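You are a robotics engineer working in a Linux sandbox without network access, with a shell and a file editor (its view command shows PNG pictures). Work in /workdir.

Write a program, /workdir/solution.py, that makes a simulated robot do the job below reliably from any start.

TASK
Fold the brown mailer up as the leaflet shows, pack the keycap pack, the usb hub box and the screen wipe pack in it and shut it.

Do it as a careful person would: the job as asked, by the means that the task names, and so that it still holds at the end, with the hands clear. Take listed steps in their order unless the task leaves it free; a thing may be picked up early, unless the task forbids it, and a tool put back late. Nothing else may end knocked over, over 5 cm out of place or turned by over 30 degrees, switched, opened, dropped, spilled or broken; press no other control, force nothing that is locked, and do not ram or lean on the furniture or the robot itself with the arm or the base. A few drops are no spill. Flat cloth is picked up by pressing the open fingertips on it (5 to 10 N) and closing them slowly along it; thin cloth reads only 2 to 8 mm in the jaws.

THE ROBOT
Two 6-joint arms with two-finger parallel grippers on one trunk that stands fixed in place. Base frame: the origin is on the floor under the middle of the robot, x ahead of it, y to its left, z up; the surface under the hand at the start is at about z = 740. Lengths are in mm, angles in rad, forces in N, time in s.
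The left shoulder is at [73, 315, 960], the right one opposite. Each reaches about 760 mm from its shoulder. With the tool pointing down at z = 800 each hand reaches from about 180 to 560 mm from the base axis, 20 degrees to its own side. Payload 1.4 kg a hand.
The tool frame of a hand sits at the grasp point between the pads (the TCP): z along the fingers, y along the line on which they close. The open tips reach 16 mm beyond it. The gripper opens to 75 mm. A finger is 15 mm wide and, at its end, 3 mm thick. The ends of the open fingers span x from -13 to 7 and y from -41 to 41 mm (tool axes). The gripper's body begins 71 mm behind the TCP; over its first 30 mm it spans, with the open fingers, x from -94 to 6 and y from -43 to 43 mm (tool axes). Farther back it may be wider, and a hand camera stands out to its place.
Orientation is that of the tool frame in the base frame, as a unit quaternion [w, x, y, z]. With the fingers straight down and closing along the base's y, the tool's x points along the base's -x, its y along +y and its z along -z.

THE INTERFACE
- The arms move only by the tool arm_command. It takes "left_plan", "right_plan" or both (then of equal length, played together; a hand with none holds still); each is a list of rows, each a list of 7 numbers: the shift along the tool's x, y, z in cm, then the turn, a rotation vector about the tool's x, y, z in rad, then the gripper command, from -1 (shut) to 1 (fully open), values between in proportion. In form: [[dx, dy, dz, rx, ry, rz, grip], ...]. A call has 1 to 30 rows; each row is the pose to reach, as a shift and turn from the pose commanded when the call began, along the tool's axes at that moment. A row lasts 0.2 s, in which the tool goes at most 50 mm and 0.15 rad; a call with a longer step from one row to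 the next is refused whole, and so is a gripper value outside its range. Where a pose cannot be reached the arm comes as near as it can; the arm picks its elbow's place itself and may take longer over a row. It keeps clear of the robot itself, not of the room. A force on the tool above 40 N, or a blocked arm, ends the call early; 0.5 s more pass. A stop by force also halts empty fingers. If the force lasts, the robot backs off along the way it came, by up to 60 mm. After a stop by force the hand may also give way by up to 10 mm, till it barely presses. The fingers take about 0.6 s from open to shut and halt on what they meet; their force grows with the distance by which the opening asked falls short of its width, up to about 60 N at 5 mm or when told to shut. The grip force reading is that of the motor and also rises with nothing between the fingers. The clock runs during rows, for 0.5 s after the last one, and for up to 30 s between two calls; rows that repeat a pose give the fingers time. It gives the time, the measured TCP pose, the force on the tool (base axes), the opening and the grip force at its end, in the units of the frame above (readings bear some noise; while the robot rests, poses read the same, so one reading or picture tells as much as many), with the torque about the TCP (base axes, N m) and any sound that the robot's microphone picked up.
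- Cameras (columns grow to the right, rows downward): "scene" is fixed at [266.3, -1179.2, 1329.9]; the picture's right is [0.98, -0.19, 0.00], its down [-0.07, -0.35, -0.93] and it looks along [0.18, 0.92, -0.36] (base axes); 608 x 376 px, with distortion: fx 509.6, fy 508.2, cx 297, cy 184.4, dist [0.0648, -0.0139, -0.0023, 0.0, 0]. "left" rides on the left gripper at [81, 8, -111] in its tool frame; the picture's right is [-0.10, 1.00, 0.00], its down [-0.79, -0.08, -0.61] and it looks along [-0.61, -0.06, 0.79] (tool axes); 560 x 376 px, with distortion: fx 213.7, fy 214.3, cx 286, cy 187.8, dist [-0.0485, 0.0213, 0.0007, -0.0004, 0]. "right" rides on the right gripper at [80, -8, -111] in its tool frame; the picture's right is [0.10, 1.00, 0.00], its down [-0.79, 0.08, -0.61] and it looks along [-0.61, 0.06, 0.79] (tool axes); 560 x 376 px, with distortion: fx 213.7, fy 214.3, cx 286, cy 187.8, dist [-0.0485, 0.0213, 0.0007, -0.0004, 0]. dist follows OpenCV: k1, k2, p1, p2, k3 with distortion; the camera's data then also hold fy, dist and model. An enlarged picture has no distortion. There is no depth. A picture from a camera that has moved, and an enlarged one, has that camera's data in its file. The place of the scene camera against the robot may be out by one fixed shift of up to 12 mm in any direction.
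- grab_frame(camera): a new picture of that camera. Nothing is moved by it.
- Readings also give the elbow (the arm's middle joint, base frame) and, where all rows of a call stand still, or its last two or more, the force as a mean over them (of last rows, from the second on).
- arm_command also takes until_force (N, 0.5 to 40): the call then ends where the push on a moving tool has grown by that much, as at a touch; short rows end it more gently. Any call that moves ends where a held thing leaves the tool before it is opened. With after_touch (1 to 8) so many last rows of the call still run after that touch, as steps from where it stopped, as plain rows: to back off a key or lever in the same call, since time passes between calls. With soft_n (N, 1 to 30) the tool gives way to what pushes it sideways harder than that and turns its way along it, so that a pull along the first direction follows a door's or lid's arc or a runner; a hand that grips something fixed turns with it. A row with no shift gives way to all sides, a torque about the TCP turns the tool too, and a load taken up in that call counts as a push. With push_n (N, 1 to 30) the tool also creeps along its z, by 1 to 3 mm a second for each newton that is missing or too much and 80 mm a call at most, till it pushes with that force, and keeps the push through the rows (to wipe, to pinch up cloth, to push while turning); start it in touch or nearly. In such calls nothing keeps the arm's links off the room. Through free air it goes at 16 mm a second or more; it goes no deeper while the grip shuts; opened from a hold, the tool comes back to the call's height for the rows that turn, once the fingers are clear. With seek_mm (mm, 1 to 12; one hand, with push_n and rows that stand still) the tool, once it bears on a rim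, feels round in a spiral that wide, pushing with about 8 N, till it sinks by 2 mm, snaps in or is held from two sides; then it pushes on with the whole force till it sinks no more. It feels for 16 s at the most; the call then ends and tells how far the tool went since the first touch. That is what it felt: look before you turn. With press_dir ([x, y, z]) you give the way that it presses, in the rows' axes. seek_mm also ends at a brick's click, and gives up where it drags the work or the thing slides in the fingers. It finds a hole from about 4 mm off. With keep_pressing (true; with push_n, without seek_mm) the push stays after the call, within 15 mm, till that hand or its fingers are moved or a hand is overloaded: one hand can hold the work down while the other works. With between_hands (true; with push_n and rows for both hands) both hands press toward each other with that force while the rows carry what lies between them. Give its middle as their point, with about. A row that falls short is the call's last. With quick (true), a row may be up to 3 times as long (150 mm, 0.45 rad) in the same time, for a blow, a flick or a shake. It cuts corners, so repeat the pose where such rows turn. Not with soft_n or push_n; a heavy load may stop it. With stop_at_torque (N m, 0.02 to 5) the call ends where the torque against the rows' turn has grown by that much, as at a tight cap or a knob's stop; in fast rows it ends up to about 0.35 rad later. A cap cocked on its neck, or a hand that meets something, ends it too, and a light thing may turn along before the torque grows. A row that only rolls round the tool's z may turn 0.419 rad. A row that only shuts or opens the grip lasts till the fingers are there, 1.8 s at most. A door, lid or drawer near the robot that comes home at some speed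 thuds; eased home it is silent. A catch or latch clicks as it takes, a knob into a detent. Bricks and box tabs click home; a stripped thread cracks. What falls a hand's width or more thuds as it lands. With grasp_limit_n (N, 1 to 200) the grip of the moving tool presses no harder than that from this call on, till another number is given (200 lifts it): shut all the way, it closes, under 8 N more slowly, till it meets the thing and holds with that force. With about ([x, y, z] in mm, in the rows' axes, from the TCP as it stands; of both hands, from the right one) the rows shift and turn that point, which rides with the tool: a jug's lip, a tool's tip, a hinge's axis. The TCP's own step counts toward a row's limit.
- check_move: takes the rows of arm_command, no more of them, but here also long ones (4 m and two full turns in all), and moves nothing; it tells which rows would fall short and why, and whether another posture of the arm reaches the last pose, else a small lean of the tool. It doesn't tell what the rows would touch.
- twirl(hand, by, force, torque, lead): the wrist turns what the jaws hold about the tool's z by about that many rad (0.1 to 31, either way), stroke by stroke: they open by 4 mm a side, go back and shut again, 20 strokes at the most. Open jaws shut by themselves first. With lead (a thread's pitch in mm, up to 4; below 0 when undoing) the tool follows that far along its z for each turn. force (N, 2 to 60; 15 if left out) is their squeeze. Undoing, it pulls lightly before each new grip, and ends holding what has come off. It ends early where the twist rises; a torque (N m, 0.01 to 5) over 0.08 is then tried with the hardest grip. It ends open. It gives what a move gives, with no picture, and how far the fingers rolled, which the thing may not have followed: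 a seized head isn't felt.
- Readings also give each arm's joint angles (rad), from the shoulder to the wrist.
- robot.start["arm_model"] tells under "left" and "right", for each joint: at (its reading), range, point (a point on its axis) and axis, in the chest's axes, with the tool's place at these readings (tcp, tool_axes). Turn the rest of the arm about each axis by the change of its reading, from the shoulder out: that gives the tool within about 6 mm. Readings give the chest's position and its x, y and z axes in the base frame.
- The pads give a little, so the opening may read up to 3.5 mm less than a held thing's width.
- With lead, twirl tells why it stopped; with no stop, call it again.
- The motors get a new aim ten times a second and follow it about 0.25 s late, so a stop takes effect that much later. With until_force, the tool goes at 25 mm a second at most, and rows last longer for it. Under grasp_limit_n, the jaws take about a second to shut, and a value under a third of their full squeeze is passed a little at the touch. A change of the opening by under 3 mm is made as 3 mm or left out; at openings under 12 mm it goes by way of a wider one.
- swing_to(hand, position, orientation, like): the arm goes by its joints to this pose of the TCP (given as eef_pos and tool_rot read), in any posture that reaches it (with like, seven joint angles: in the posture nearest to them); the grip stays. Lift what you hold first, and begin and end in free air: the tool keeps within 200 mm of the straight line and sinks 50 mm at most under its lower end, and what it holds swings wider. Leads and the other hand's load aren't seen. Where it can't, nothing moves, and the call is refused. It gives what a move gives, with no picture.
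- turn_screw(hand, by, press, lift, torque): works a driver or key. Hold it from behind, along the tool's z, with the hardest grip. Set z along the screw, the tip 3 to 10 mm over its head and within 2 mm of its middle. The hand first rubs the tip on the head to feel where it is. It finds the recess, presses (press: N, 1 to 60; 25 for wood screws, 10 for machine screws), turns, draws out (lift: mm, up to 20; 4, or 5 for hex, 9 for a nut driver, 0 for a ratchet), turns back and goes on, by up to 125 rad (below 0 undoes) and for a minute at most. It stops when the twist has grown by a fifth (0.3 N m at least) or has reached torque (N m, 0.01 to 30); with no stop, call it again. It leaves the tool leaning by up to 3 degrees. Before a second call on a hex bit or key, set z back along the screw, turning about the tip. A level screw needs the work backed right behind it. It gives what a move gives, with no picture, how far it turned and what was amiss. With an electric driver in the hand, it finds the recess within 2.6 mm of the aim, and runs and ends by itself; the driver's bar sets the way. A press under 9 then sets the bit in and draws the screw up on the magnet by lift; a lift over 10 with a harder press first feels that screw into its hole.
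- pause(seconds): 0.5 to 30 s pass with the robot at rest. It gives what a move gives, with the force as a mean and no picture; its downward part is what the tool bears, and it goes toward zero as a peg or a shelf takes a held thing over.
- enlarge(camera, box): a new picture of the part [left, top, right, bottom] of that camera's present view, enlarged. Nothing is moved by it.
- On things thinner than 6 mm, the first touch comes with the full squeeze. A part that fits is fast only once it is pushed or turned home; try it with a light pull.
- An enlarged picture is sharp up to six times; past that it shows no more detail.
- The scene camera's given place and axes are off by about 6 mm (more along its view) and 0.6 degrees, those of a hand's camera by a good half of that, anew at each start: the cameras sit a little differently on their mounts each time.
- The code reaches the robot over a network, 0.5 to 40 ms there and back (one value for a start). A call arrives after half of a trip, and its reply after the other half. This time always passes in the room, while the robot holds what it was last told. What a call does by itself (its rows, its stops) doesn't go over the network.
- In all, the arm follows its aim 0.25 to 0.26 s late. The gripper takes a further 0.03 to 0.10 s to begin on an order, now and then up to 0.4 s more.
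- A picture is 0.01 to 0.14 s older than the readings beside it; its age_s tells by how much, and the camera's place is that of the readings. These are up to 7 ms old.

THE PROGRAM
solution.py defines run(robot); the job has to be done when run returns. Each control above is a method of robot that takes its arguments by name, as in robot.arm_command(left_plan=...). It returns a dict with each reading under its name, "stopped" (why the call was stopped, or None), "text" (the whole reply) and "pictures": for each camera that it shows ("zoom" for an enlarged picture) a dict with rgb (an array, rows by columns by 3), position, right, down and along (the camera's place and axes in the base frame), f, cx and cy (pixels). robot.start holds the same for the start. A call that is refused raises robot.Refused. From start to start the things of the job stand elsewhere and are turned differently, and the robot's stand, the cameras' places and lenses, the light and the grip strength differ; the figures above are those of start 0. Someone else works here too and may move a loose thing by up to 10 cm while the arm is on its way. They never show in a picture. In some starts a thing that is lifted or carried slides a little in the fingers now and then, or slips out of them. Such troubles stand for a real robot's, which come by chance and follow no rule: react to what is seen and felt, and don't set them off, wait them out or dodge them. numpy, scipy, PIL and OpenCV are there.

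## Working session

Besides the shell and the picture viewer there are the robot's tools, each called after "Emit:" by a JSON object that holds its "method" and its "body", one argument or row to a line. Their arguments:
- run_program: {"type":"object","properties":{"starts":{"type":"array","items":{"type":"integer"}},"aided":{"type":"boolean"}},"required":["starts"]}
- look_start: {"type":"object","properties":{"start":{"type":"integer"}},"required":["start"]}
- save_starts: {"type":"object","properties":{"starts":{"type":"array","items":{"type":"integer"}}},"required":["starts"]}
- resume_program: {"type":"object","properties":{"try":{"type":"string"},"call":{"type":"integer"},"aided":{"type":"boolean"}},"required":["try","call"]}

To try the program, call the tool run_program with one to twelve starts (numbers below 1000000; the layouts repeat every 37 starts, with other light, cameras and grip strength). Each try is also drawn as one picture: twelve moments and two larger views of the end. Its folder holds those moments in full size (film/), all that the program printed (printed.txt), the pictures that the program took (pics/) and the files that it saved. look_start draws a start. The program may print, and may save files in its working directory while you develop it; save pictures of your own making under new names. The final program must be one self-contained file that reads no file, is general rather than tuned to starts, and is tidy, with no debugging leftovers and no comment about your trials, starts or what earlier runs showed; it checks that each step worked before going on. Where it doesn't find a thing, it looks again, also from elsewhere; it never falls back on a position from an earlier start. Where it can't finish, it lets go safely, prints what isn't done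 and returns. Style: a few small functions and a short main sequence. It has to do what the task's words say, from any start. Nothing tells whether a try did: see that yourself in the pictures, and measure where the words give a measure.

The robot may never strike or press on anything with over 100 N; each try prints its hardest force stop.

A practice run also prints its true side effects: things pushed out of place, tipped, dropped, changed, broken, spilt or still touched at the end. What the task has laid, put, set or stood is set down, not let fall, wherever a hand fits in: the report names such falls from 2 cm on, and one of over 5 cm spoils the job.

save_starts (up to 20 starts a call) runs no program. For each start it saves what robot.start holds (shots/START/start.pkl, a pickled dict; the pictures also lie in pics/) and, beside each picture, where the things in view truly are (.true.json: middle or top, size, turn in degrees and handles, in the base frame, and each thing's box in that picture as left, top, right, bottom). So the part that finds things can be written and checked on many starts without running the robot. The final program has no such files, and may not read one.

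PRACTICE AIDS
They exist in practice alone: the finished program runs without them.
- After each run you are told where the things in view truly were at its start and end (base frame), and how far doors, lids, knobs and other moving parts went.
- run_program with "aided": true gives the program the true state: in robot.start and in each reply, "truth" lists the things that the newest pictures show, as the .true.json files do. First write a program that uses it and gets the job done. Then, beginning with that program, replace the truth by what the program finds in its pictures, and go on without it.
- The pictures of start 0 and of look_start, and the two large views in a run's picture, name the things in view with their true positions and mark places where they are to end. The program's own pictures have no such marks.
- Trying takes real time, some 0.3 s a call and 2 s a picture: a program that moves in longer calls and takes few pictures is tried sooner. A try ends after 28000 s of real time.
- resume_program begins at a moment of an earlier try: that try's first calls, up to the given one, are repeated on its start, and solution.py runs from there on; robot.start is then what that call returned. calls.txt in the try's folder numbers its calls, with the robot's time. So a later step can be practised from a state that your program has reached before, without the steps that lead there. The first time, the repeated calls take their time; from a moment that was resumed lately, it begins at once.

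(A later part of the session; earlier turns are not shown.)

```bash
cd /workdir && mkdir -p v && python3 -c "
from PIL import Image
import pickle,numpy as np
def mont(ss,name):
    rows=[]
    for s in ss:
        d=pickle.load(open(f'shots/{s}/start.pkl','rb'))
        rows.append(np.hstack([d['pictures'][c]['rgb'] for c in ['scene','left','right']]))
    w=max(r.shape[1] for r in rows)
    rows=[np.pad(r,((0,0),(0,w-r.shape[1]),(0,0))) for r in rows]
    Image.fromarray(np.vstack(rows)).save(name)
mont([0,1,2],'v/m0.png');mont([3,12,23],'v/m1.png')
for s in range(37):
    d=pickle.load(open(f'shots/{s}/start.pkl','rb'))
    print(s,[(p['rgb'].shape,p['f'],p['cx'],p['cy']) for p in d['pictures'].values()], d['arm_model']['left']['point'][0], d['arm_model']['right']['point'][0])
"
```

```text
0 [((376, 608, 3), 509.6, 297.0, 184.4), ((376, 560, 3), 213.7, 286.0, 187.8), ((376, 560, 3), 213.7, 286.0, 187.8)] [60.0, 300.0, -40.9] [60.0, -300.0, -40.9]
1 [((376, 608, 3), 509.6, 297.0, 184.4), ((376, 560, 3), 213.7, 286.0, 187.8), ((376, 560, 3), 213.7, 286.0, 187.8)] [60.0, 300.0, -40.9] [60.0, -300.0, -40.9]
2 [((376, 608, 3), 509.6, 297.0, 184.4), ((376, 560, 3), 213.7, 286.0, 187.8), ((376, 560, 3), 213.7, 286.0, 187.8)] [60.0, 300.0, -40.9] [60.0, -300.0, -40.9]
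3 [((376, 608, 3), 480.3, 297.0, 184.4), ((376, 560, 3), 213.7, 286.0, 187.8), ((376, 560, 3), 213.7, 286.0, 187.8)] [60.0, 300.0, -40.9] [60.0, -300.0, -40.9]
4 [((376, 608, 3), 509.6, 297.0, 184.4), ((376, 560, 3), 213.7, 286.0, 187.8), ((376, 560, 3), 213.7, 286.0, 187.8)] [60.0, 300.0, -40.9] [60.0, -300.0, -40.9]
5 [((376, 608, 3), 509.6, 297.0, 184.4), ((376, 560, 3), 213.7, 286.0, 187.8), ((376, 560, 3), 213.7, 286.0, 187.8)] [60.0, 300.0, -40.9] [60.0, -300.0, -40.9]
6 [((376, 608, 3), 509.6, 297.0, 184.4), ((376, 560, 3), 213.7, 286.0, 187.8), ((376, 560, 3), 213.7, 286.0, 187.8)] [60.0, 300.0, -40.9] [60.0, -300.0, -40.9]
7 [((376, 608, 3), 509.6, 297.0, 184.4), ((376, 560, 3), 213.7, 286.0, 187.8), ((376, 560, 3), 213.7, 286.0, 187.8)] [60.0, 300.0, -40.9] [60.0, -300.0, -40.9]
8 [((376, 608, 3), 483.5, 297.0, 184.4), ((376, 560, 3), 213.7, 286.0, 187.8), ((376, 560, 3), 213.7, 286.0, 187.8)] [60.0, 300.0, -40.9] [60.0, -300.0, -40.9]
9 [((376, 608, 3), 461.1, 297.0, 184.4), ((376, 560, 3), 213.7, 286.0, 187.8), ((376, 560, 3), 213.7, 286.0, 187.8)] [60.0, 300.0, -40.9] [60.0, -300.0, -40.9]
10 [((376, 608, 3), 509.4, 297.0, 184.4), ((376, 560, 3), 213.7, 286.0, 187.8), ((376, 560, 3), 213.7, 286.0, 187.8)] [60.0, 300.0, -40.9] [60.0, -300.0, -40.9]
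11 [((376, 608, 3), 509.6, 297.0, 184.4), ((376, 560, 3), 213.7, 286.0, 187.8), ((376, 560, 3), 213.7, 286.0, 187.8)] [60.0, 300.0, -40.9] [60.0, -300.0, -40.9]
12 [((376, 608, 3), 397.3, 297.0, 184.4), ((376, 560, 3), 213.7, 286.0, 187.8), ((376, 560, 3), 213.7, 286.0, 187.8)] [60.0, 300.0, -40.9] [60.0, -300.0, -40.9]
13 [((376, 608, 3), 509.6, 297.0, 184.4), ((376, 560, 3), 213.7, 286.0, 187.8), ((376, 560, 3), 213.7, 286.0, 187.8)] [60.0, 300.0, -40.9] [60.0, -300.0, -40.9]
14 [((376, 608, 3), 498.1, 297.0, 184.4), ((376, 560, 3), 213.7, 286.0, 187.8), ((376, 560, 3), 213.7, 286.0, 187.8)] [60.0, 300.0, -40.9] [60.0, -300.0, -40.9]
15 [((376, 608, 3), 509.6, 297.0, 184.4), ((376, 560, 3), 213.7, 286.0, 187.8), ((376, 560, 3), 213.7, 286.0, 187.8)] [60.0, 300.0, -40.9] [60.0, -300.0, -40.9]
16 [((376, 608, 3), 509.6, 297.0, 184.4), ((376, 560, 3), 213.7, 286.0, 187.8), ((376, 560, 3), 213.7, 286.0, 187.8)] [60.0, 300.0, -40.9] [60.0, -300.0, -40.9]
17 [((376, 608, 3), 509.6, 297.0, 184.4), ((376, 560, 3), 213.7, 286.0, 187.8), ((376, 560, 3), 213.7, 286.0, 187.8)] [60.0, 300.0, -40.9] [60.0, -300.0, -40.9]
18 [((376, 608, 3), 509.6, 297.0, 184.4), ((376, 560, 3), 213.7, 286.0, 187.8), ((376, 560, 3), 213.7, 286.0, 187.8)] [60.0, 300.0, -40.9] [60.0, -300.0, -40.9]
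19 [((376, 608, 3), 509.6, 297.0, 184.4), ((376, 560, 3), 213.7, 286.0, 187.8), ((376, 560, 3), 213.7, 286.0, 187.8)] [60.0, 300.0, -40.9] [60.0, -300.0, -40.9]
20 [((376, 608, 3), 509.6, 297.0, 184.4), ((376, 560, 3), 213.7, 286.0, 187.8), ((376, 560, 3), 213.7, 286.0, 187.8)] [60.0, 300.0, -40.9] [60.0, -300.0, -40.9]
21 [((376, 608, 3), 509.6, 297.0, 184.4), ((376, 560, 3), 213.7, 286.0, 187.8), ((376, 560, 3), 213.7, 286.0, 187.8)] [60.0, 300.0, -40.9] [60.0, -300.0, -40.9]
22 [((376, 608, 3), 503.1, 297.0, 184.4), ((376, 560, 3), 213.7, 286.0, 187.8), ((376, 560, 3), 213.7, 286.0, 187.8)] [60.0, 300.0, -40.9] [60.0, -300.0, -40.9]
23 [((376, 608, 3), 509.6, 297.0, 184.4), ((376, 560, 3), 213.7, 286.0, 187.8), ((376, 560, 3), 213.7, 286.0, 187.8)] [60.0, 300.0, -40.9] [60.0, -300.0, -40.9]
24 [((376, 608, 3), 509.6, 297.0, 184.4), ((376, 560, 3), 213.7, 286.0, 187.8), ((376, 560, 3), 213.7, 286.0, 187.8)] [60.0, 300.0, -40.9] [60.0, -300.0, -40.9]
25 [((376, 608, 3), 477.7, 297.0, 184.4), ((376, 560, 3), 213.7, 286.0, 187.8), ((376, 560, 3), 213.7, 286.0, 187.8)] [60.0, 300.0, -40.9] [60.0, -300.0, -40.9]
26 [((376, 608, 3), 496.7, 297.0, 184.4), ((376, 560, 3), 213.7, 286.0, 187.8), ((376, 560, 3), 213.7, 286.0, 187.8)] [60.0, 300.0, -40.9] [60.0, -300.0, -40.9]
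27 [((376, 608, 3), 483.7, 297.0, 184.4), ((376, 560, 3), 213.7, 286.0, 187.8), ((376, 560, 3), 213.7, 286.0, 187.8)] [60.0, 300.0, -40.9] [60.0, -300.0, -40.9]
28 [((376, 608, 3), 496.0, 297.0, 184.4), ((376, 560, 3), 213.7, 286.0, 187.8), ((376, 560, 3), 213.7, 286.0, 187.8)] [60.0, 300.0, -40.9] [60.0, -300.0, -40.9]
29 [((376, 608, 3), 489.6, 297.0, 184.4), ((376, 560, 3), 213.7, 286.0, 187.8), ((376, 560, 3), 213.7, 286.0, 187.8)] [60.0, 300.0, -40.9] [60.0, -300.0, -40.9]
30 [((376, 608, 3), 509.6, 297.0, 184.4), ((376, 560, 3), 213.7, 286.0, 187.8), ((376, 560, 3), 213.7, 286.0, 187.8)] [60.0, 300.0, -40.9] [60.0, -300.0, -40.9]
31 [((376, 608, 3), 509.6, 297.0, 184.4), ((376, 560, 3), 213.7, 286.0, 187.8), ((376, 560, 3), 213.7, 286.0, 187.8)] [60.0, 300.0, -40.9] [60.0, -300.0, -40.9]
32 [((376, 608, 3), 509.6, 297.0, 184.4), ((376, 560, 3), 213.7, 286.0, 187.8), ((376, 560, 3), 213.7, 286.0, 187.8)] [60.0, 300.0, -40.9] [60.0, -300.0, -40.9]
33 [((376, 608, 3), 509.6, 297.0, 184.4), ((376, 560, 3), 213.7, 286.0, 187.8), ((376, 560, 3), 213.7, 286.0, 187.8)] [60.0, 300.0, -40.9] [60.0, -300.0, -40.9]
34 [((376, 608, 3), 509.6, 297.0, 184.4), ((376, 560, 3), 213.7, 286.0, 187.8), ((376, 560, 3), 213.7, 286.0, 187.8)] [60.0, 300.0, -40.9] [60.0, -300.0, -40.9]
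35 [((376, 608, 3), 509.6, 297.0, 184.4), ((376, 560, 3), 213.7, 286.0, 187.8), ((376, 560, 3), 213.7, 286.0, 187.8)] [60.0, 300.0, -40.9] [60.0, -300.0, -40.9]
36 [((376, 608, 3), 509.6, 297.0, 184.4), ((376, 560, 3), 213.7, 286.0, 187.8), ((376, 560, 3), 213.7, 286.0, 187.8)] [60.0, 300.0, -40.9] [60.0, -300.0, -40.9]
```

View /workdir/v/m0.png

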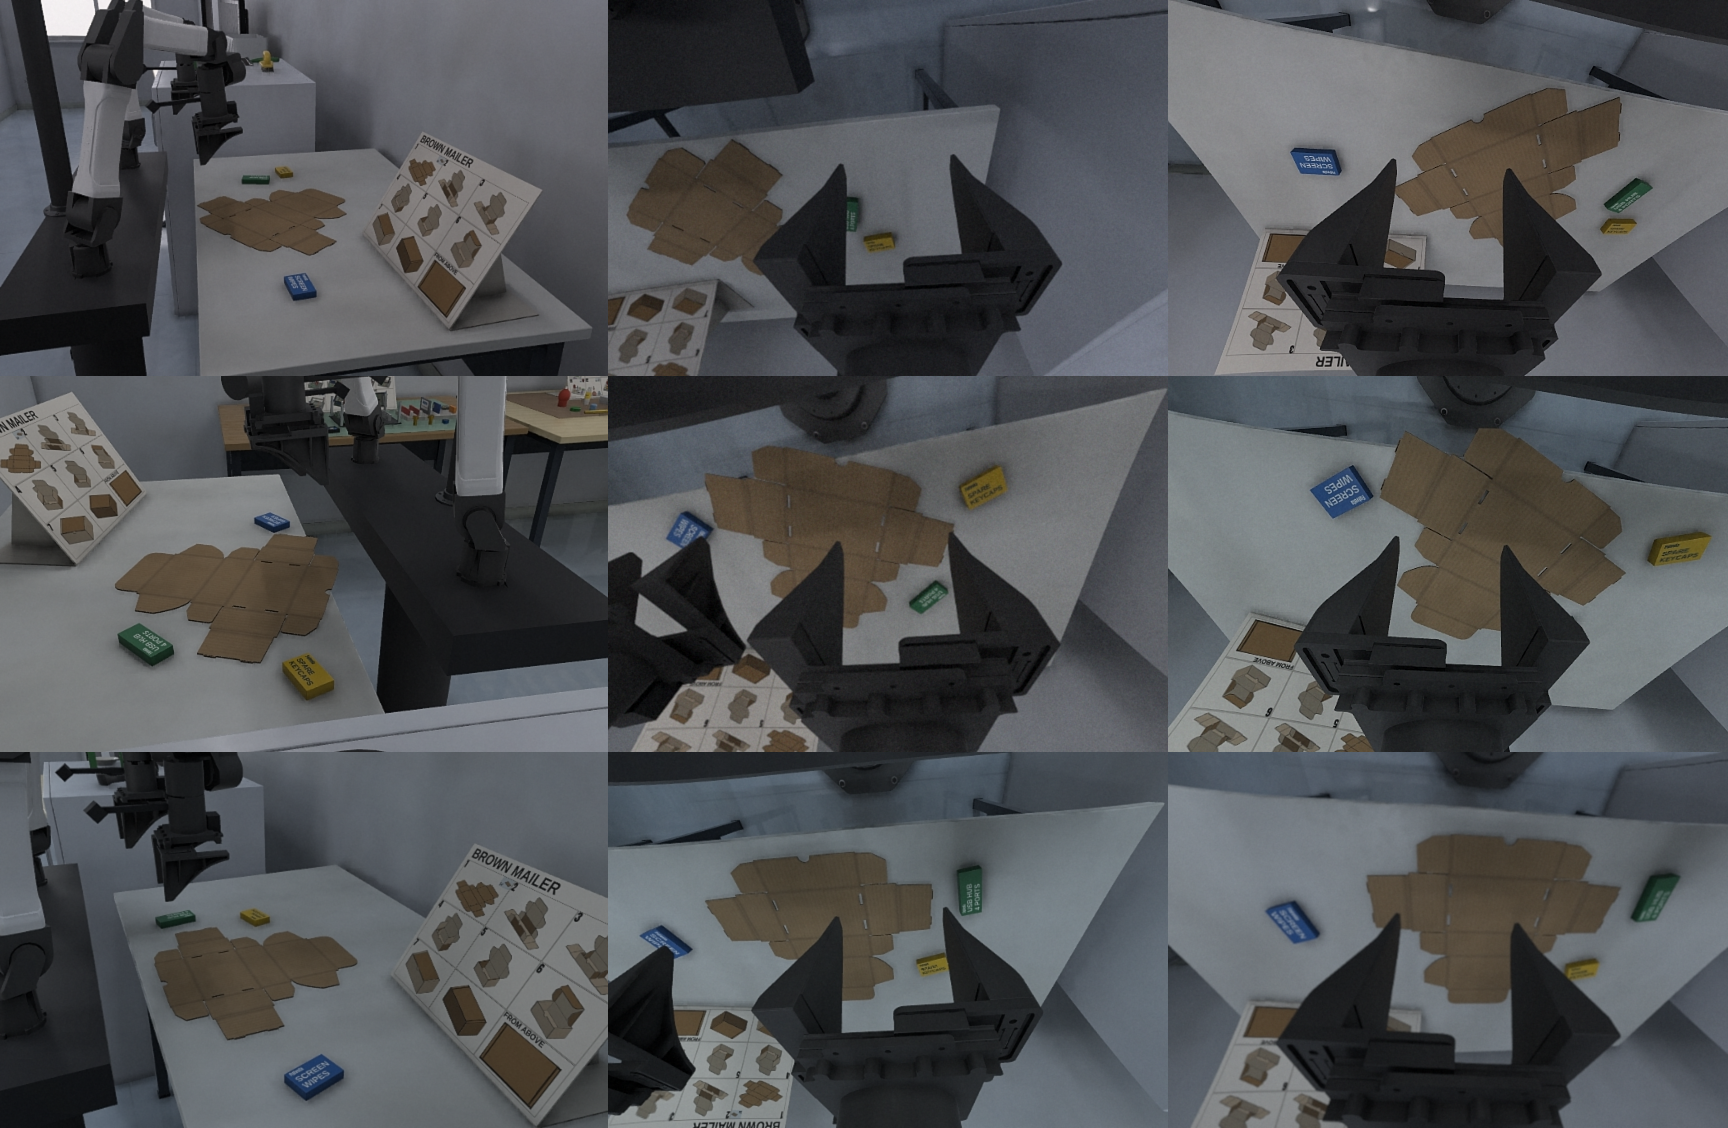

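View /workdir/v/m1.png

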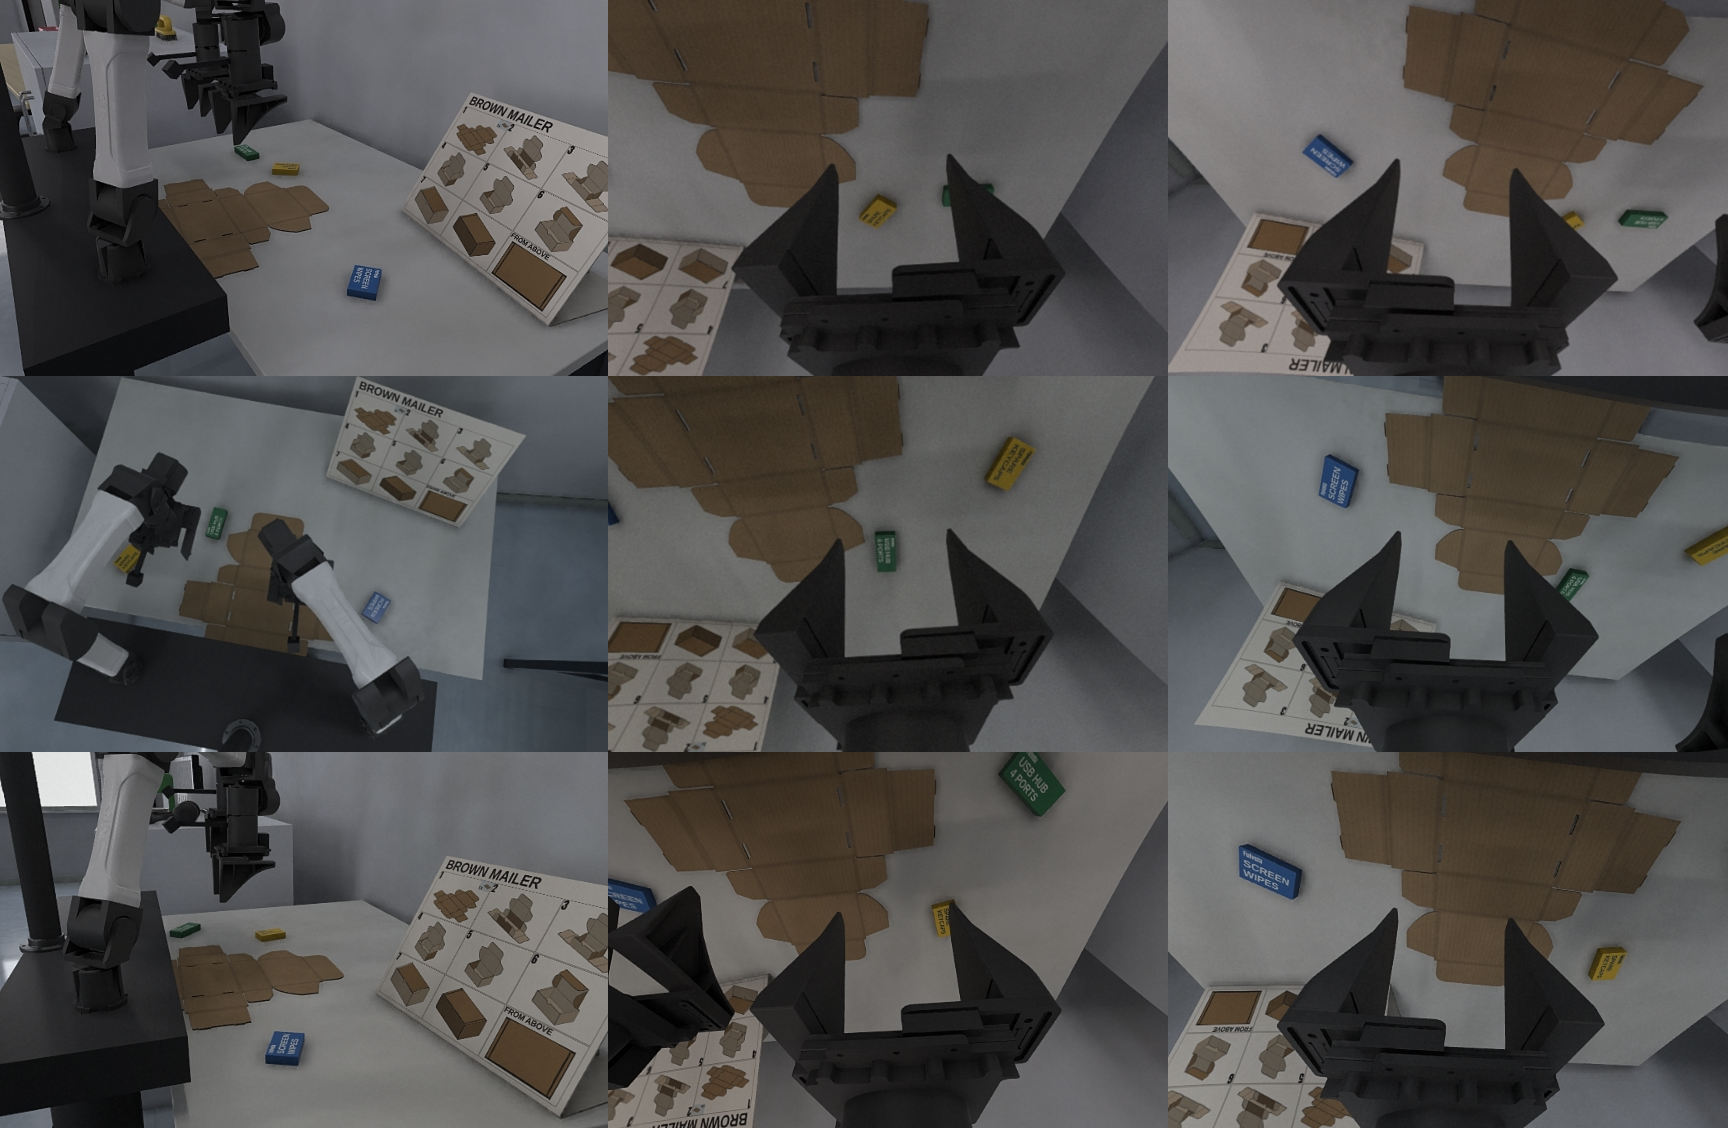

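```bash
cd /workdir && cat > solution.py <<'E'
import numpy as np, pickle, json
from PIL import Image
def run(robot):
    print([k for k in dir(robot) if not k.startswith('_')])
    for t in robot.start.get('truth',[]): print(t)
    def z(cam,box,name):
        r=robot.enlarge(camera=cam,box=box)
        p=r['pictures']['zoom']
        print(name,p['rgb'].shape,{k:v for k,v in p.items() if k!='rgb'})
        print(list(r.keys()))
        Image.fromarray(p['rgb']).save(name+'.png')
    z('scene',[320,0,530,155],'leaf')
    z('scene',[335,5,435,75],'leaf1')
    z('scene',[385,25,485,95],'leaf2')
    z('scene',[425,45,525,125],'leaf3')
    z('scene',[325,45,425,125],'leaf4')
    z('scene',[375,80,485,155],'leaf5')
    z('scene',[170,125,345,290],'blank')
E
```

```text
(no output)
```

Emit:
{"method": "run_program", "body": {
  "starts": [12],
  "aided": true
}}

```text
start 12: the program ran to its end; ended at 1 s after 7 calls; force stops 0; side effects: none; picture: runs/003_start12/film.png
truly, at the start (base frame, mm): brown mailer middle [264.0, 27.0, 741.0], turned -89.0 degrees; keycap pack middle [340.0, 427.0, 749.0], turned -26.0 degrees; brown mailer inside top [268.0, 27.0, 743.0], turned -89.0 degrees; usb hub box middle [489.0, 207.0, 749.0], turned -4.0 degrees; screen wipe pack middle [330.0, -285.0, 748.0], turned 158.0 degrees; brown mailer right outer wall middle [266.0, -98.0, 741.0], turned to -0.0 degrees (shut 90.0, open 0.0); brown mailer right wall top middle [267.0, -133.0, 741.0], turned to 0.0 degrees (shut 90.0, open 0.0); brown mailer left inner wall middle [260.0, 221.0, 741.0], turned to 0.0 degrees (shut 90.0, open 0.0); brown mailer left wall top middle [261.0, 187.0, 741.0], turned to 0.0 degrees (shut 90.0, open 0.0);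 brown mailer right back ear middle [353.0, -86.0, 741.0], turned to 0.0 degrees (shut 90.0, open 0.0); brown mailer right front ear middle [179.0, -89.0, 741.0], turned to -0.0 degrees (shut 90.0, open 0.0); brown mailer right inner wall middle [267.0, -167.0, 741.0], turned to 0.0 degrees (shut 90.0, open 0.0); brown mailer left back ear middle [348.0, 144.0, 741.0], turned to 0.0 degrees (shut 90.0, open 0.0); brown mailer left outer wall middle [262.0, 152.0, 741.0], turned to -0.0 degrees (shut 90.0, open 0.0); brown mailer back wall middle [352.0, 29.0, 741.0], turned to -0.0 degrees (shut 90.0, open 0.0); brown mailer front wall middle [176.0, 26.0, 741.0], turned to -0.0 degrees (shut 90.0, open 0.0)
truly, at the end (base frame, mm): brown mailer middle [264.0, 27.0, 741.0], turned -89.0 degrees; keycap pack middle [340.0, 427.0, 749.0], turned -26.0 degrees; brown mailer inside top [268.0, 27.0, 743.0], turned -89.0 degrees; usb hub box middle [489.0, 207.0, 749.0], turned -4.0 degrees; screen wipe pack middle [330.0, -285.0, 748.0], turned 158.0 degrees; brown mailer right outer wall middle [266.0, -98.0, 741.0], turned to -0.0 degrees (shut 90.0, open 0.0); brown mailer right wall top middle [267.0, -133.0, 741.0], turned to 0.0 degrees (shut 90.0, open 0.0); brown mailer left inner wall middle [260.0, 221.0, 741.0], turned to 0.0 degrees (shut 90.0, open 0.0); brown mailer left wall top middle [261.0, 187.0, 741.0], turned to 0.0 degrees (shut 90.0, open 0.0); brown mailer right back ear middle [353.0, -86.0, 741.0], turned to 0.0 degrees (shut 90.0, open 0.0); brown mailer right front ear middle [179.0, -89.0, 741.0], turned to -0.0 degrees (shut 90.0, open 0.0); brown mailer right inner wall middle [267.0, -167.0, 741.0], turned to 0.0 degrees (shut 90.0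, open 0.0); brown mailer left back ear middle [348.0, 144.0, 741.0], turned to 0.0 degrees (shut 90.0, open 0.0); brown mailer left outer wall middle [262.0, 152.0, 741.0], turned to -0.0 degrees (shut 90.0, open 0.0); brown mailer back wall middle [352.0, 29.0, 741.0], turned to -0.0 degrees (shut 90.0, open 0.0); brown mailer front wall middle [176.0, 26.0, 741.0], turned to -0.0 degrees (shut 90.0, open 0.0)
truly, parts that move: brown mailer right outer wall turns from 90 (shut) to 0 (open) degrees: -0 at the start, -0 to -0 on the way, -0 at the end; brown mailer right wall top turns from 90 (shut) to 0 (open) degrees: 0 at the start, 0 to 0 on the way, 0 at the end; brown mailer left inner wall turns from 90 (shut) to 0 (open) degrees: 0 at the start, 0 to 0 on the way, 0 at the end; brown mailer left wall top turns from 90 (shut) to 0 (open) degrees: 0 at the start, 0 to 0 on the way, 0 at the end; brown mailer right back ear turns from 90 (shut) to 0 (open) degrees: 0 at the start, 0 to 0 on the way, 0 at the end; brown mailer right front ear turns from 90 (shut) to 0 (open) degrees: -0 at the start, -0 to -0 on the way, -0 at the end; brown mailer right inner wall turns from 90 (shut) to 0 (open) degrees: 0 at the start, 0 to 0 on the way, 0 at the end; brown mailer left back ear turns from 90 (shut) to 0 (open) degrees: 0 at the start, 0 to 0 on the way, 0 at the end
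.02, 1.0, 0.0], 'pivot': [207.0, 26.0, 741.0], 'now': -0.0, 'shut_open': [90.0, 0.0]}
leaf (378, 608, 3) {'position': array([ 163.4,  -90.3, 1868.7]), 'right': array([ 0.177 , -0.9842,  0.    ]), 'down': array([-0.9587, -0.1724, -0.2261]), 'along': array([ 0.2225,  0.04  , -0.9741]), 'f': 978.2, 'cx': -5.1, 'cy': 447.8, 'age_s': 0.142}
['stopped', 'text', '2.46 times; it has an f, cx and cy of its own', 'truth', 'pictures']
leaf1 (378, 608, 3) {'position': array([ 163.4,  -90.3, 1868.7]), 'right': array([ 0.177 , -0.9842,  0.    ]), 'down': array([-0.9587, -0.1724, -0.2261]), 'along': array([ 0.2225,  0.04  , -0.9741]), 'f': 2175.8, 'cx': -171.6, 'cy': 969.6, 'age_s': 0.141}
['stopped', 'text', '5.48 times; it has an f, cx and cy of its own', 'truth', 'pictures']
leaf2 (378, 608, 3) {'position': array([ 163.4,  -90.3, 1868.7]), 'right': array([ 0.177 , -0.9842,  0.    ]), 'down': array([-0.9587, -0.1724, -0.2261]), 'along': array([ 0.2225,  0.04  , -0.9741]), 'f': 2158.0, 'cx': -433.7, 'cy': 854.9, 'age_s': 0.131}
['stopped', 'text', '5.43 times; it has an f, cx and cy of its own', 'truth', 'pictures']
leaf3 (378, 608, 3) {'position': array([ 163.4,  -90.3, 1868.7]), 'right': array([ 0.177 , -0.9842,  0.    ]), 'down': array([-0.9587, -0.1724, -0.2261]), 'along': array([ 0.2225,  0.04  , -0.9741]), 'f': 1887.7, 'cx': -526.1, 'cy': 653.2, 'age_s': 0.14}
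['stopped', 'text', '4.75 times; it has an f, cx and cy of its own', 'truth', 'pictures']
leaf4 (378, 608, 3) {'position': array([ 163.4,  -90.3, 1868.7]), 'right': array([ 0.177 , -0.9842,  0.    ]), 'down': array([-0.9587, -0.1724, -0.2261]), 'along': array([ 0.2225,  0.04  , -0.9741]), 'f': 1889.6, 'cx': -63.9, 'cy': 657.7, 'age_s': 0.119}
['stopped', 'text', '4.76 times; it has an f, cx and cy of its own', 'truth', 'pictures']
leaf5 (378, 608, 3) {'position': array([ 163.4,  -90.3, 1868.7]), 'right': array([ 0.177 , -0.9842,  0.    ]), 'down': array([-0.9587, -0.1724, -0.2261]), 'along': array([ 0.2225,  0.04  , -0.9741]), 'f': 2004.0, 'cx': -358.8, 'cy': 523.3, 'age_s': 0.128}
['stopped', 'text', '5.04 times; it has an f, cx and cy of its own', 'truth', 'pictures']
blank (378, 608, 3) {'position': array([ 163.4,  -90.3, 1868.7]), 'right': array([ 0.177 , -0.9842,  0.    ]), 'down': array([-0.9587, -0.1724, -0.2261]), 'along': array([ 0.2225,  0.04  , -0.9741]), 'f': 909.6, 'cx': 393.4, 'cy': 135.9, 'age_s': 0.141}
['stopped', 'text', '2.29 times; it has an f, cx and cy of its own', 'truth', 'pictures']
```

```bash
cd /workdir/runs/003_start12 && ls -R . && cat printed.txt | head -40 && cat calls.txt && python3 -c "
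from PIL import Image
import numpy as np,glob
f=lambda n:np.array(Image.open(glob.glob('**/'+n+'.png',recursive=True)[0]).convert('RGB'))
a=np.vstack([np.hstack([f('leaf'),f('leaf1'),f('leaf2')]),np.hstack([f('leaf3'),f('leaf4'),f('leaf5')])])
Image.fromarray(np.clip(a*1.6,0,255).astype('uint8')).save('/workdir/v/leaf.png')"
```

```text
.:
blank.png
calls.txt
film
film.png
leaf.png
leaf1.png
leaf2.png
leaf3.png
leaf4.png
leaf5.png
pics
printed.txt
solution.py

./film:
00_0s.png
01_0s.png
02_0s.png
03_0s.png
04_0s.png
05_0s.png
06_1s.png
07_1s.png
08_1s.png
09_1s.png
10_1s.png
11_1s.png

./pics:
000_left.json
000_left.png
000_right.json
000_right.png
000_scene.json
000_scene.png
001_zoom.json
001_zoom.png
002_zoom.json
002_zoom.png
003_zoom.json
003_zoom.png
004_zoom.json
004_zoom.png
005_zoom.json
005_zoom.png
006_zoom.json
006_zoom.png
007_zoom.json
007_zoom.png
['Refused', 'start']
{'name': 'brown mailer', 'centre': [264.0, 27.0, 741.0], 'size': [186.0, 113.0, 3.0], 'yaw': -89.0, 'tilt': 0, 'foot_top_z': [740.0, 743.0]}
{'name': 'keycap pack', 'centre': [340.0, 427.0, 749.0], 'size': [70.0, 45.0, 18.0], 'yaw': -26.0, 'tilt': 0, 'foot_top_z': [740.0, 758.0]}
{'name': 'brown mailer inside', 'top': [268.0, 27.0, 743.0], 'size': [142.0, 86.0], 'yaw': -89.0}
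{'name': 'usb hub box', 'centre': [489.0, 207.0, 749.0], 'size': [90.0, 40.0, 18.0], 'yaw': -4.0, 'tilt': 0, 'foot_top_z': [740.0, 758.0]}
{'name': 'screen wipe pack', 'centre': [330.0, -285.0, 748.0], 'size': [75.0, 50.0, 16.0], 'yaw': 158.0, 'tilt': 0, 'foot_top_z': [740.0, 756.0]}
{'name': 'brown mailer right outer wall', 'centre': [266.0, -98.0, 741.0], 'moves': 'turns', 'axis': [-1.0, -0.02, 0.0], 'pivot': [266.0, -66.0, 741.0], 'now': -0.0, 'shut_open': [90.0, 0.0]}
{'name': 'brown mailer right wall top', 'centre': [267.0, -133.0, 741.0], 'moves': 'turns', 'axis': [-1.0, -0.02, 0.0], 'pivot': [267.0, -129.0, 741.0], 'now': 0.0, 'shut_open': [90.0, 0.0]}
{'name': 'brown mailer left inner wall', 'centre': [260.0, 221.0, 741.0], 'handles': [[260.0, 245.0, 741.0]], 'moves': 'turns', 'axis': [1.0, 0.02, 0.0], 'pivot': [261.0, 190.0, 741.0], 'now': 0.0, 'shut_open': [90.0, 0.0]}
{'name': 'brown mailer left wall top', 'centre': [261.0, 187.0, 741.0], 'moves': 'turns', 'axis': [1.0, 0.02, 0.0], 'pivot': [261.0, 184.0, 741.0], 'now': 0.0, 'shut_open': [90.0, 0.0]}
{'name': 'brown mailer right back ear', 'centre': [353.0, -86.0, 741.0], 'handles': [[349.0, -106.0, 741.0]], 'moves': 'turns', 'axis': [-1.0, -0.02, 0.0], 'pivot': [354.0, -61.0, 741.0], 'now': 0.0, 'shut_open': [90.0, 0.0]}
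{'name': 'brown mailer right front ear', 'centre': [179.0, -89.0, 741.0], 'handles': [[184.0, -109.0, 741.0]], 'moves': 'turns', 'axis': [-1.0, -0.02, 0.0], 'pivot': [177.0, -64.0, 741.0], 'now': -0.0, 'shut_open': [90.0, 0.0]}
{'name': 'brown mailer right inner wall', 'centre': [267.0, -167.0, 741.0], 'handles': [[268.0, -190.0, 741.0]], 'moves': 'turns', 'axis': [-1.0, -0.02, 0.0], 'pivot': [267.0, -136.0, 741.0], 'now': 0.0, 'shut_open': [90.0, 0.0]}
{'name': 'brown mailer left back ear', 'centre': [348.0, 144.0, 741.0], 'handles': [[344.0, 163.0, 741.0]], 'moves': 'turns', 'axis': [1.0, 0.02, 0.0], 'pivot': [351.0, 119.0, 741.0], 'now': 0.0, 'shut_open': [90.0, 0.0]}
{'name': 'brown mailer left outer wall', 'centre': [262.0, 152.0, 741.0], 'moves': 'turns', 'axis': [1.0, 0.02, 0.0], 'pivot': [262.0, 121.0, 741.0], 'now': -0.0, 'shut_open': [90.0, 0.0]}
{'name': 'brown mailer back wall', 'centre': [352.0, 29.0, 741.0], 'moves': 'turns', 'axis': [0.02, -1.0, 0.0], 'pivot': [320.0, 28.0, 741.0], 'now': -0.0, 'shut_open': [90.0, 0.0]}
{'name': 'brown mailer front wall', 'centre': [176.0, 26.0, 741.0], 'moves': 'turns', 'axis': [-0.02, 1.0, 0.0], 'pivot': [207.0, 26.0, 741.0], 'now': -0.0, 'shut_open': [90.0, 0.0]}
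leaf (378, 608, 3) {'position': array([ 163.4,  -90.3, 1868.7]), 'right': array([ 0.177 , -0.9842,  0.    ]), 'down': array([-0.9587, -0.1724, -0.2261]), 'along': array([ 0.2225,  0.04  , -0.9741]), 'f': 978.2, 'cx': -5.1, 'cy': 447.8, 'age_s': 0.142}
['stopped', 'text', '2.46 times; it has an f, cx and cy of its own', 'truth', 'pictures']
leaf1 (378, 608, 3) {'position': array([ 163.4,  -90.3, 1868.7]), 'right': array([ 0.177 , -0.9842,  0.    ]), 'down': array([-0.9587, -0.1724, -0.2261]), 'along': array([ 0.2225,  0.04  , -0.9741]), 'f': 2175.8, 'cx': -171.6, 'cy': 969.6, 'age_s': 0.141}
['stopped', 'text', '5.48 times; it has an f, cx and cy of its own', 'truth', 'pictures']
leaf2 (378, 608, 3) {'position': array([ 163.4,  -90.3, 1868.7]), 'right': array([ 0.177 , -0.9842,  0.    ]), 'down': array([-0.9587, -0.1724, -0.2261]), 'along': array([ 0.2225,  0.04  , -0.9741]), 'f': 2158.0, 'cx': -433.7, 'cy': 854.9, 'age_s': 0.131}
['stopped', 'text', '5.43 times; it has an f, cx and cy of its own', 'truth', 'pictures']
leaf3 (378, 608, 3) {'position': array([ 163.4,  -90.3, 1868.7]), 'right': array([ 0.177 , -0.9842,  0.    ]), 'down': array([-0.9587, -0.1724, -0.2261]), 'along': array([ 0.2225,  0.04  , -0.9741]), 'f': 1887.7, 'cx': -526.1, 'cy': 653.2, 'age_s': 0.14}
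['stopped', 'text', '4.75 times; it has an f, cx and cy of its own', 'truth', 'pictures']
leaf4 (378, 608, 3) {'position': array([ 163.4,  -90.3, 1868.7]), 'right': array([ 0.177 , -0.9842,  0.    ]), 'down': array([-0.9587, -0.1724, -0.2261]), 'along': array([ 0.2225,  0.04  , -0.9741]), 'f': 1889.6, 'cx': -63.9, 'cy': 657.7, 'age_s': 0.119}
['stopped', 'text', '4.76 times; it has an f, cx and cy of its own', 'truth', 'pictures']
leaf5 (378, 608, 3) {'position': array([ 163.4,  -90.3, 1868.7]), 'right': array([ 0.177 , -0.9842,  0.    ]), 'down': array([-0.9587, -0.1724, -0.2261]), 'along': array([ 0.2225,  0.04  , -0.9741]), 'f': 2004.0, 'cx': -358.8, 'cy': 523.3, 'age_s': 0.128}
['stopped', 'text', '5.04 times; it has an f, cx and cy of its own', 'truth', 'pictures']
blank (378, 608, 3) {'position': array([ 163.4,  -90.3, 1868.7]), 'right': array([ 0.177 , -0.9842,  0.    ]), 'down': array([-0.9587, -0.1724, -0.2261]), 'along': array([ 0.2225,  0.04  , -0.9741]), 'f': 909.6, 'cx': 393.4, 'cy': 135.9, 'age_s': 0.141}
['stopped', 'text', '2.29 times; it has an f, cx and cy of its own', 'truth', 'pictures']
1 0.1 s enlarge
2 0.2 s enlarge
3 0.4 s enlarge
4 0.7 s enlarge
5 0.8 s enlarge
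6 1.0 s enlarge
7 1.2 s enlarge
```

View /workdir/v/leaf.png

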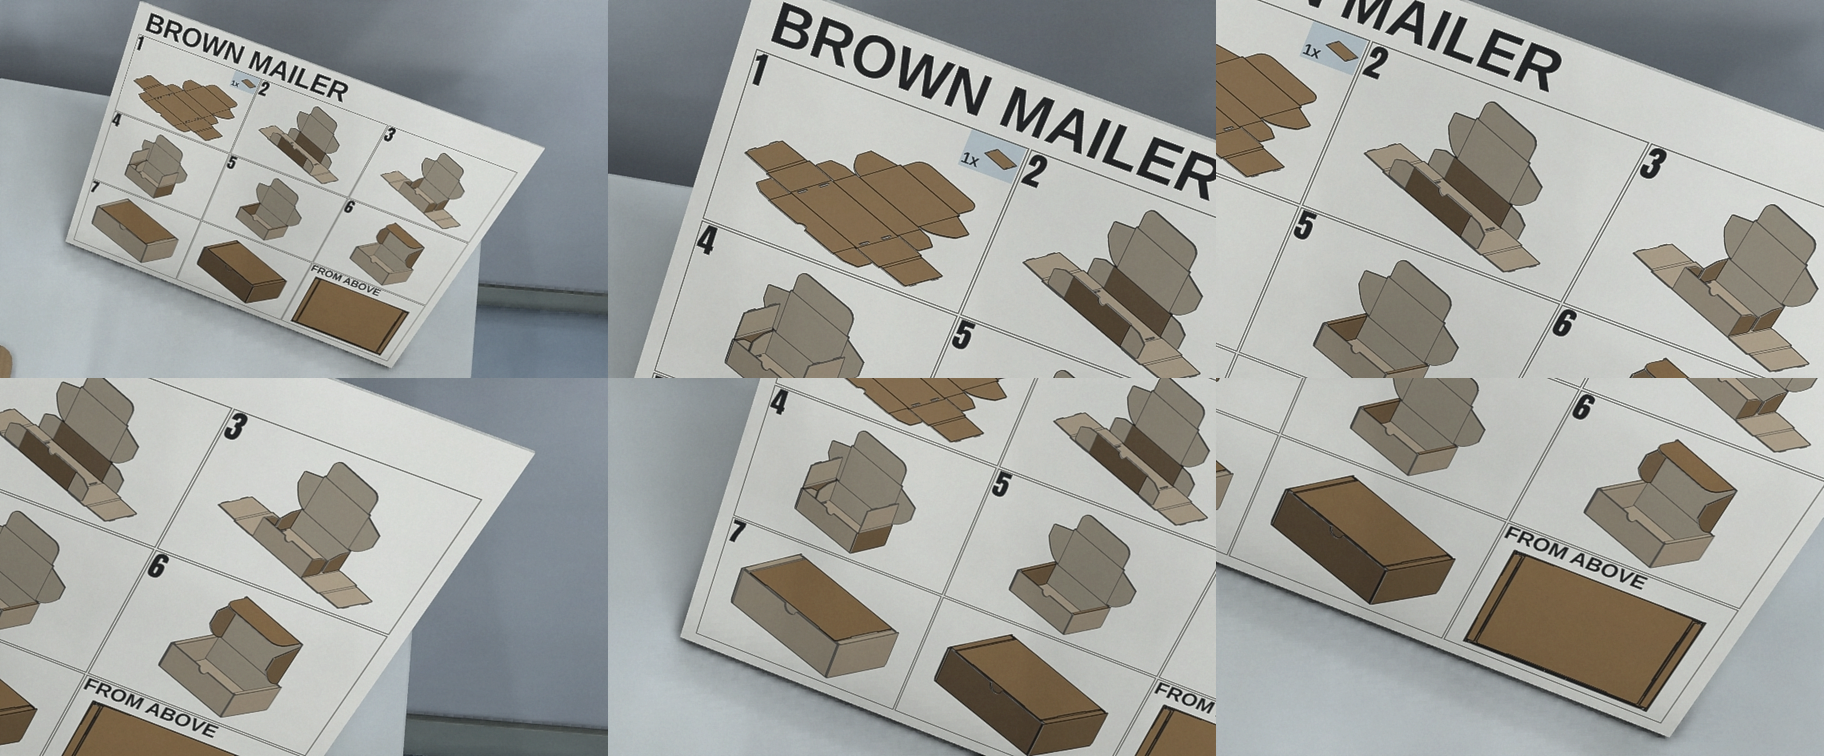

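```bash
cd /workdir && cat > geo0.py <<'E'
import json,pickle,numpy as np,collections
acc=collections.defaultdict(list)
for s in range(37):
    T={}
    for c in ['scene','left','right']:
        for t in json.load(open(f'shots/{s}/pics/000_{c}.true.json'))['things']:
            T[t['name']]=t
    m=T['brown mailer'];c=np.array(m['centre']);
    a=np.radians(m['yaw']+90)
    if 'brown mailer left inner wall' in T and 'brown mailer right inner wall' in T:
        d=np.array(T['brown mailer left inner wall']['handles'][0])-T['brown mailer right inner wall']['handles'][0]
        a=np.arctan2(d[1],d[0])-np.pi/2
    R=np.array([[np.cos(a),-np.sin(a),0],[np.sin(a),np.cos(a),0],[0,0,1]])
    for n,t in T.items():
        if 'moves' in t:
            acc[n,'centre'].append(R.T@(t['centre']-c));acc[n,'pivot'].append(R.T@(t['pivot']-c));acc[n,'axis'].append(R.T@t['axis'])
            if 'handles' in t: acc[n,'h'].append(R.T@(t['handles'][0]-c))
            acc[n,'so'].append(t['shut_open'])
        elif 'inside' in n: acc[n,'top'].append(R.T@(t['top']-c))
for k in sorted(acc): print(k,len(acc[k]),np.mean(acc[k],0).round(2),np.std(acc[k],0).round(2))
E
python3 geo0.py
```

```text
('brown mailer back wall', 'axis') 28 [-0. -1.  0.] [0. 0. 0.]
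('brown mailer back wall', 'centre') 28 [88.17 -0.11  0.  ] [0.43 0.42 0.  ]
('brown mailer back wall', 'pivot') 28 [56.47 -0.08  0.  ] [0.46 0.34 0.  ]
('brown mailer back wall', 'so') 28 [90.  0.] [0. 0.]
('brown mailer front wall', 'axis') 34 [0. 1. 0.] [0. 0. 0.]
('brown mailer front wall', 'centre') 34 [-8.773e+01  2.000e-02  0.000e+00] [0.47 0.42 0.  ]
('brown mailer front wall', 'pivot') 34 [-56.66  -0.07   0.  ] [0.49 0.33 0.  ]
('brown mailer front wall', 'so') 34 [90.  0.] [0. 0.]
('brown mailer inside', 'top') 37 [ 3.96 -0.09  2.  ] [0.43 0.3  0.  ]
('brown mailer left back ear', 'axis') 16 [1. 0. 0.] [0. 0. 0.]
('brown mailer left back ear', 'centre') 16 [ 86.6  115.01   0.  ] [0.35 0.51 0.  ]
('brown mailer left back ear', 'h') 16 [ 82.63 134.38   0.  ] [0.36 0.41 0.  ]
('brown mailer left back ear', 'pivot') 16 [88.69 89.8   0.  ] [0.35 0.51 0.  ]
('brown mailer left back ear', 'so') 16 [90.  0.] [0. 0.]
('brown mailer left front ear', 'axis') 34 [ 1. -0.  0.] [0. 0. 0.]
('brown mailer left front ear', 'centre') 34 [-86.66 114.96   0.  ] [0.43 0.45 0.  ]
('brown mailer left front ear', 'h') 34 [-82.77 134.4    0.  ] [0.56 0.46 0.  ]
('brown mailer left front ear', 'pivot') 34 [-88.74  89.89   0.  ] [0.47 0.35 0.  ]
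('brown mailer left front ear', 'so') 34 [90.  0.] [0. 0.]
('brown mailer left inner wall', 'axis') 30 [1. 0. 0.] [0. 0. 0.]
('brown mailer left inner wall', 'centre') 30 [-1.1000e-01  1.9407e+02  0.0000e+00] [0.44 0.31 0.  ]
('brown mailer left inner wall', 'h') 30 [-1.5000e-01  2.1733e+02  0.0000e+00] [0.48 0.38 0.  ]
('brown mailer left inner wall', 'pivot') 30 [-4.0000e-02  1.6316e+02  0.0000e+00] [0.45 0.26 0.  ]
('brown mailer left inner wall', 'so') 30 [90.  0.] [0. 0.]
('brown mailer left lid wing', 'axis') 8 [1. 0. 0.] [0. 0. 0.]
('brown mailer left lid wing', 'centre') 8 [174.45 105.37   0.  ] [0.32 0.61 0.  ]
('brown mailer left lid wing', 'h') 8 [186.01 128.02   0.  ] [0.69 0.59 0.  ]
('brown mailer left lid wing', 'pivot') 8 [172.5  82.3   0. ] [0.29 0.7  0.  ]
('brown mailer left lid wing', 'so') 8 [90.  0.] [0. 0.]
('brown mailer left outer wall', 'axis') 36 [ 1. -0.  0.] [0. 0. 0.]
('brown mailer left outer wall', 'centre') 36 [-4.0000e-02  1.2496e+02  0.0000e+00] [0.5  0.36 0.  ]
('brown mailer left outer wall', 'pivot') 36 [-2.000e-02  9.326e+01  0.000e+00] [0.43 0.41 0.  ]
('brown mailer left outer wall', 'so') 36 [90.  0.] [0. 0.]
('brown mailer left wall top', 'axis') 35 [ 1. -0.  0.] [0. 0. 0.]
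('brown mailer left wall top', 'centre') 35 [-8.0000e-02  1.5993e+02  0.0000e+00] [0.52 0.38 0.  ]
('brown mailer left wall top', 'pivot') 35 [-1.0000e-01  1.5625e+02  0.0000e+00] [0.51 0.4  0.  ]
('brown mailer left wall top', 'so') 35 [90.  0.] [0. 0.]
('brown mailer lid', 'axis') 5 [ 0. -1.  0.] [0.01 0.   0.  ]
('brown mailer lid', 'centre') 5 [174.51   0.19   0.  ] [0.44 0.76 0.  ]
('brown mailer lid', 'pivot') 5 [119.64  -0.12   0.  ] [0.49 0.67 0.  ]
('brown mailer lid', 'so') 5 [90.  0.] [0. 0.]
('brown mailer right back ear', 'axis') 28 [-1.  0.  0.] [0. 0. 0.]
('brown mailer right back ear', 'centre') 28 [  86.45 -115.1     0.  ] [0.61 0.37 0.  ]
('brown mailer right back ear', 'h') 28 [  82.69 -134.55    0.  ] [0.51 0.35 0.  ]
('brown mailer right back ear', 'pivot') 28 [ 88.61 -90.1    0.  ] [0.49 0.4  0.  ]
('brown mailer right back ear', 'so') 28 [90.  0.] [0. 0.]
('brown mailer right front ear', 'axis') 37 [-1.  0.  0.] [0. 0. 0.]
('brown mailer right front ear', 'centre') 37 [ -86.77 -114.99    0.  ] [0.58 0.35 0.  ]
('brown mailer right front ear', 'h') 37 [ -82.8  -134.47    0.  ] [0.6  0.37 0.  ]
('brown mailer right front ear', 'pivot') 37 [-88.82 -89.89   0.  ] [0.57 0.43 0.  ]
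('brown mailer right front ear', 'so') 37 [90.  0.] [0. 0.]
('brown mailer right inner wall', 'axis') 33 [-1.  0.  0.] [0. 0. 0.]
('brown mailer right inner wall', 'centre') 33 [-1.5000e-01 -1.9419e+02  0.0000e+00] [0.63 0.34 0.  ]
('brown mailer right inner wall', 'h') 33 [-1.1000e-01 -2.1749e+02  0.0000e+00] [0.67 0.37 0.  ]
('brown mailer right inner wall', 'pivot') 33 [-1.3000e-01 -1.6316e+02  0.0000e+00] [0.6  0.34 0.  ]
('brown mailer right inner wall', 'so') 33 [90.  0.] [0. 0.]
('brown mailer right lid wing', 'axis') 8 [-1.  0.  0.] [0. 0. 0.]
('brown mailer right lid wing', 'centre') 8 [ 174.82 -105.58    0.  ] [0.69 0.77 0.  ]
('brown mailer right lid wing', 'h') 8 [ 186.14 -128.41    0.  ] [0.83 0.64 0.  ]
('brown mailer right lid wing', 'pivot') 8 [172.92 -82.26   0.  ] [0.61 0.78 0.  ]
('brown mailer right lid wing', 'so') 8 [90.  0.] [0. 0.]
('brown mailer right outer wall', 'axis') 37 [-1.  0.  0.] [0. 0. 0.]
('brown mailer right outer wall', 'centre') 37 [-8.0000e-02 -1.2501e+02  0.0000e+00] [0.56 0.29 0.  ]
('brown mailer right outer wall', 'pivot') 37 [ -0.17 -93.27   0.  ] [0.48 0.36 0.  ]
('brown mailer right outer wall', 'so') 37 [90.  0.] [0. 0.]
('brown mailer right wall top', 'axis') 36 [-1.  0.  0.] [0. 0. 0.]
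('brown mailer right wall top', 'centre') 36 [  -0.19 -160.04    0.  ] [0.54 0.33 0.  ]
('brown mailer right wall top', 'pivot') 36 [-1.3000e-01 -1.5633e+02  0.0000e+00] [0.58 0.41 0.  ]
('brown mailer right wall top', 'so') 36 [90.  0.] [0. 0.]
```

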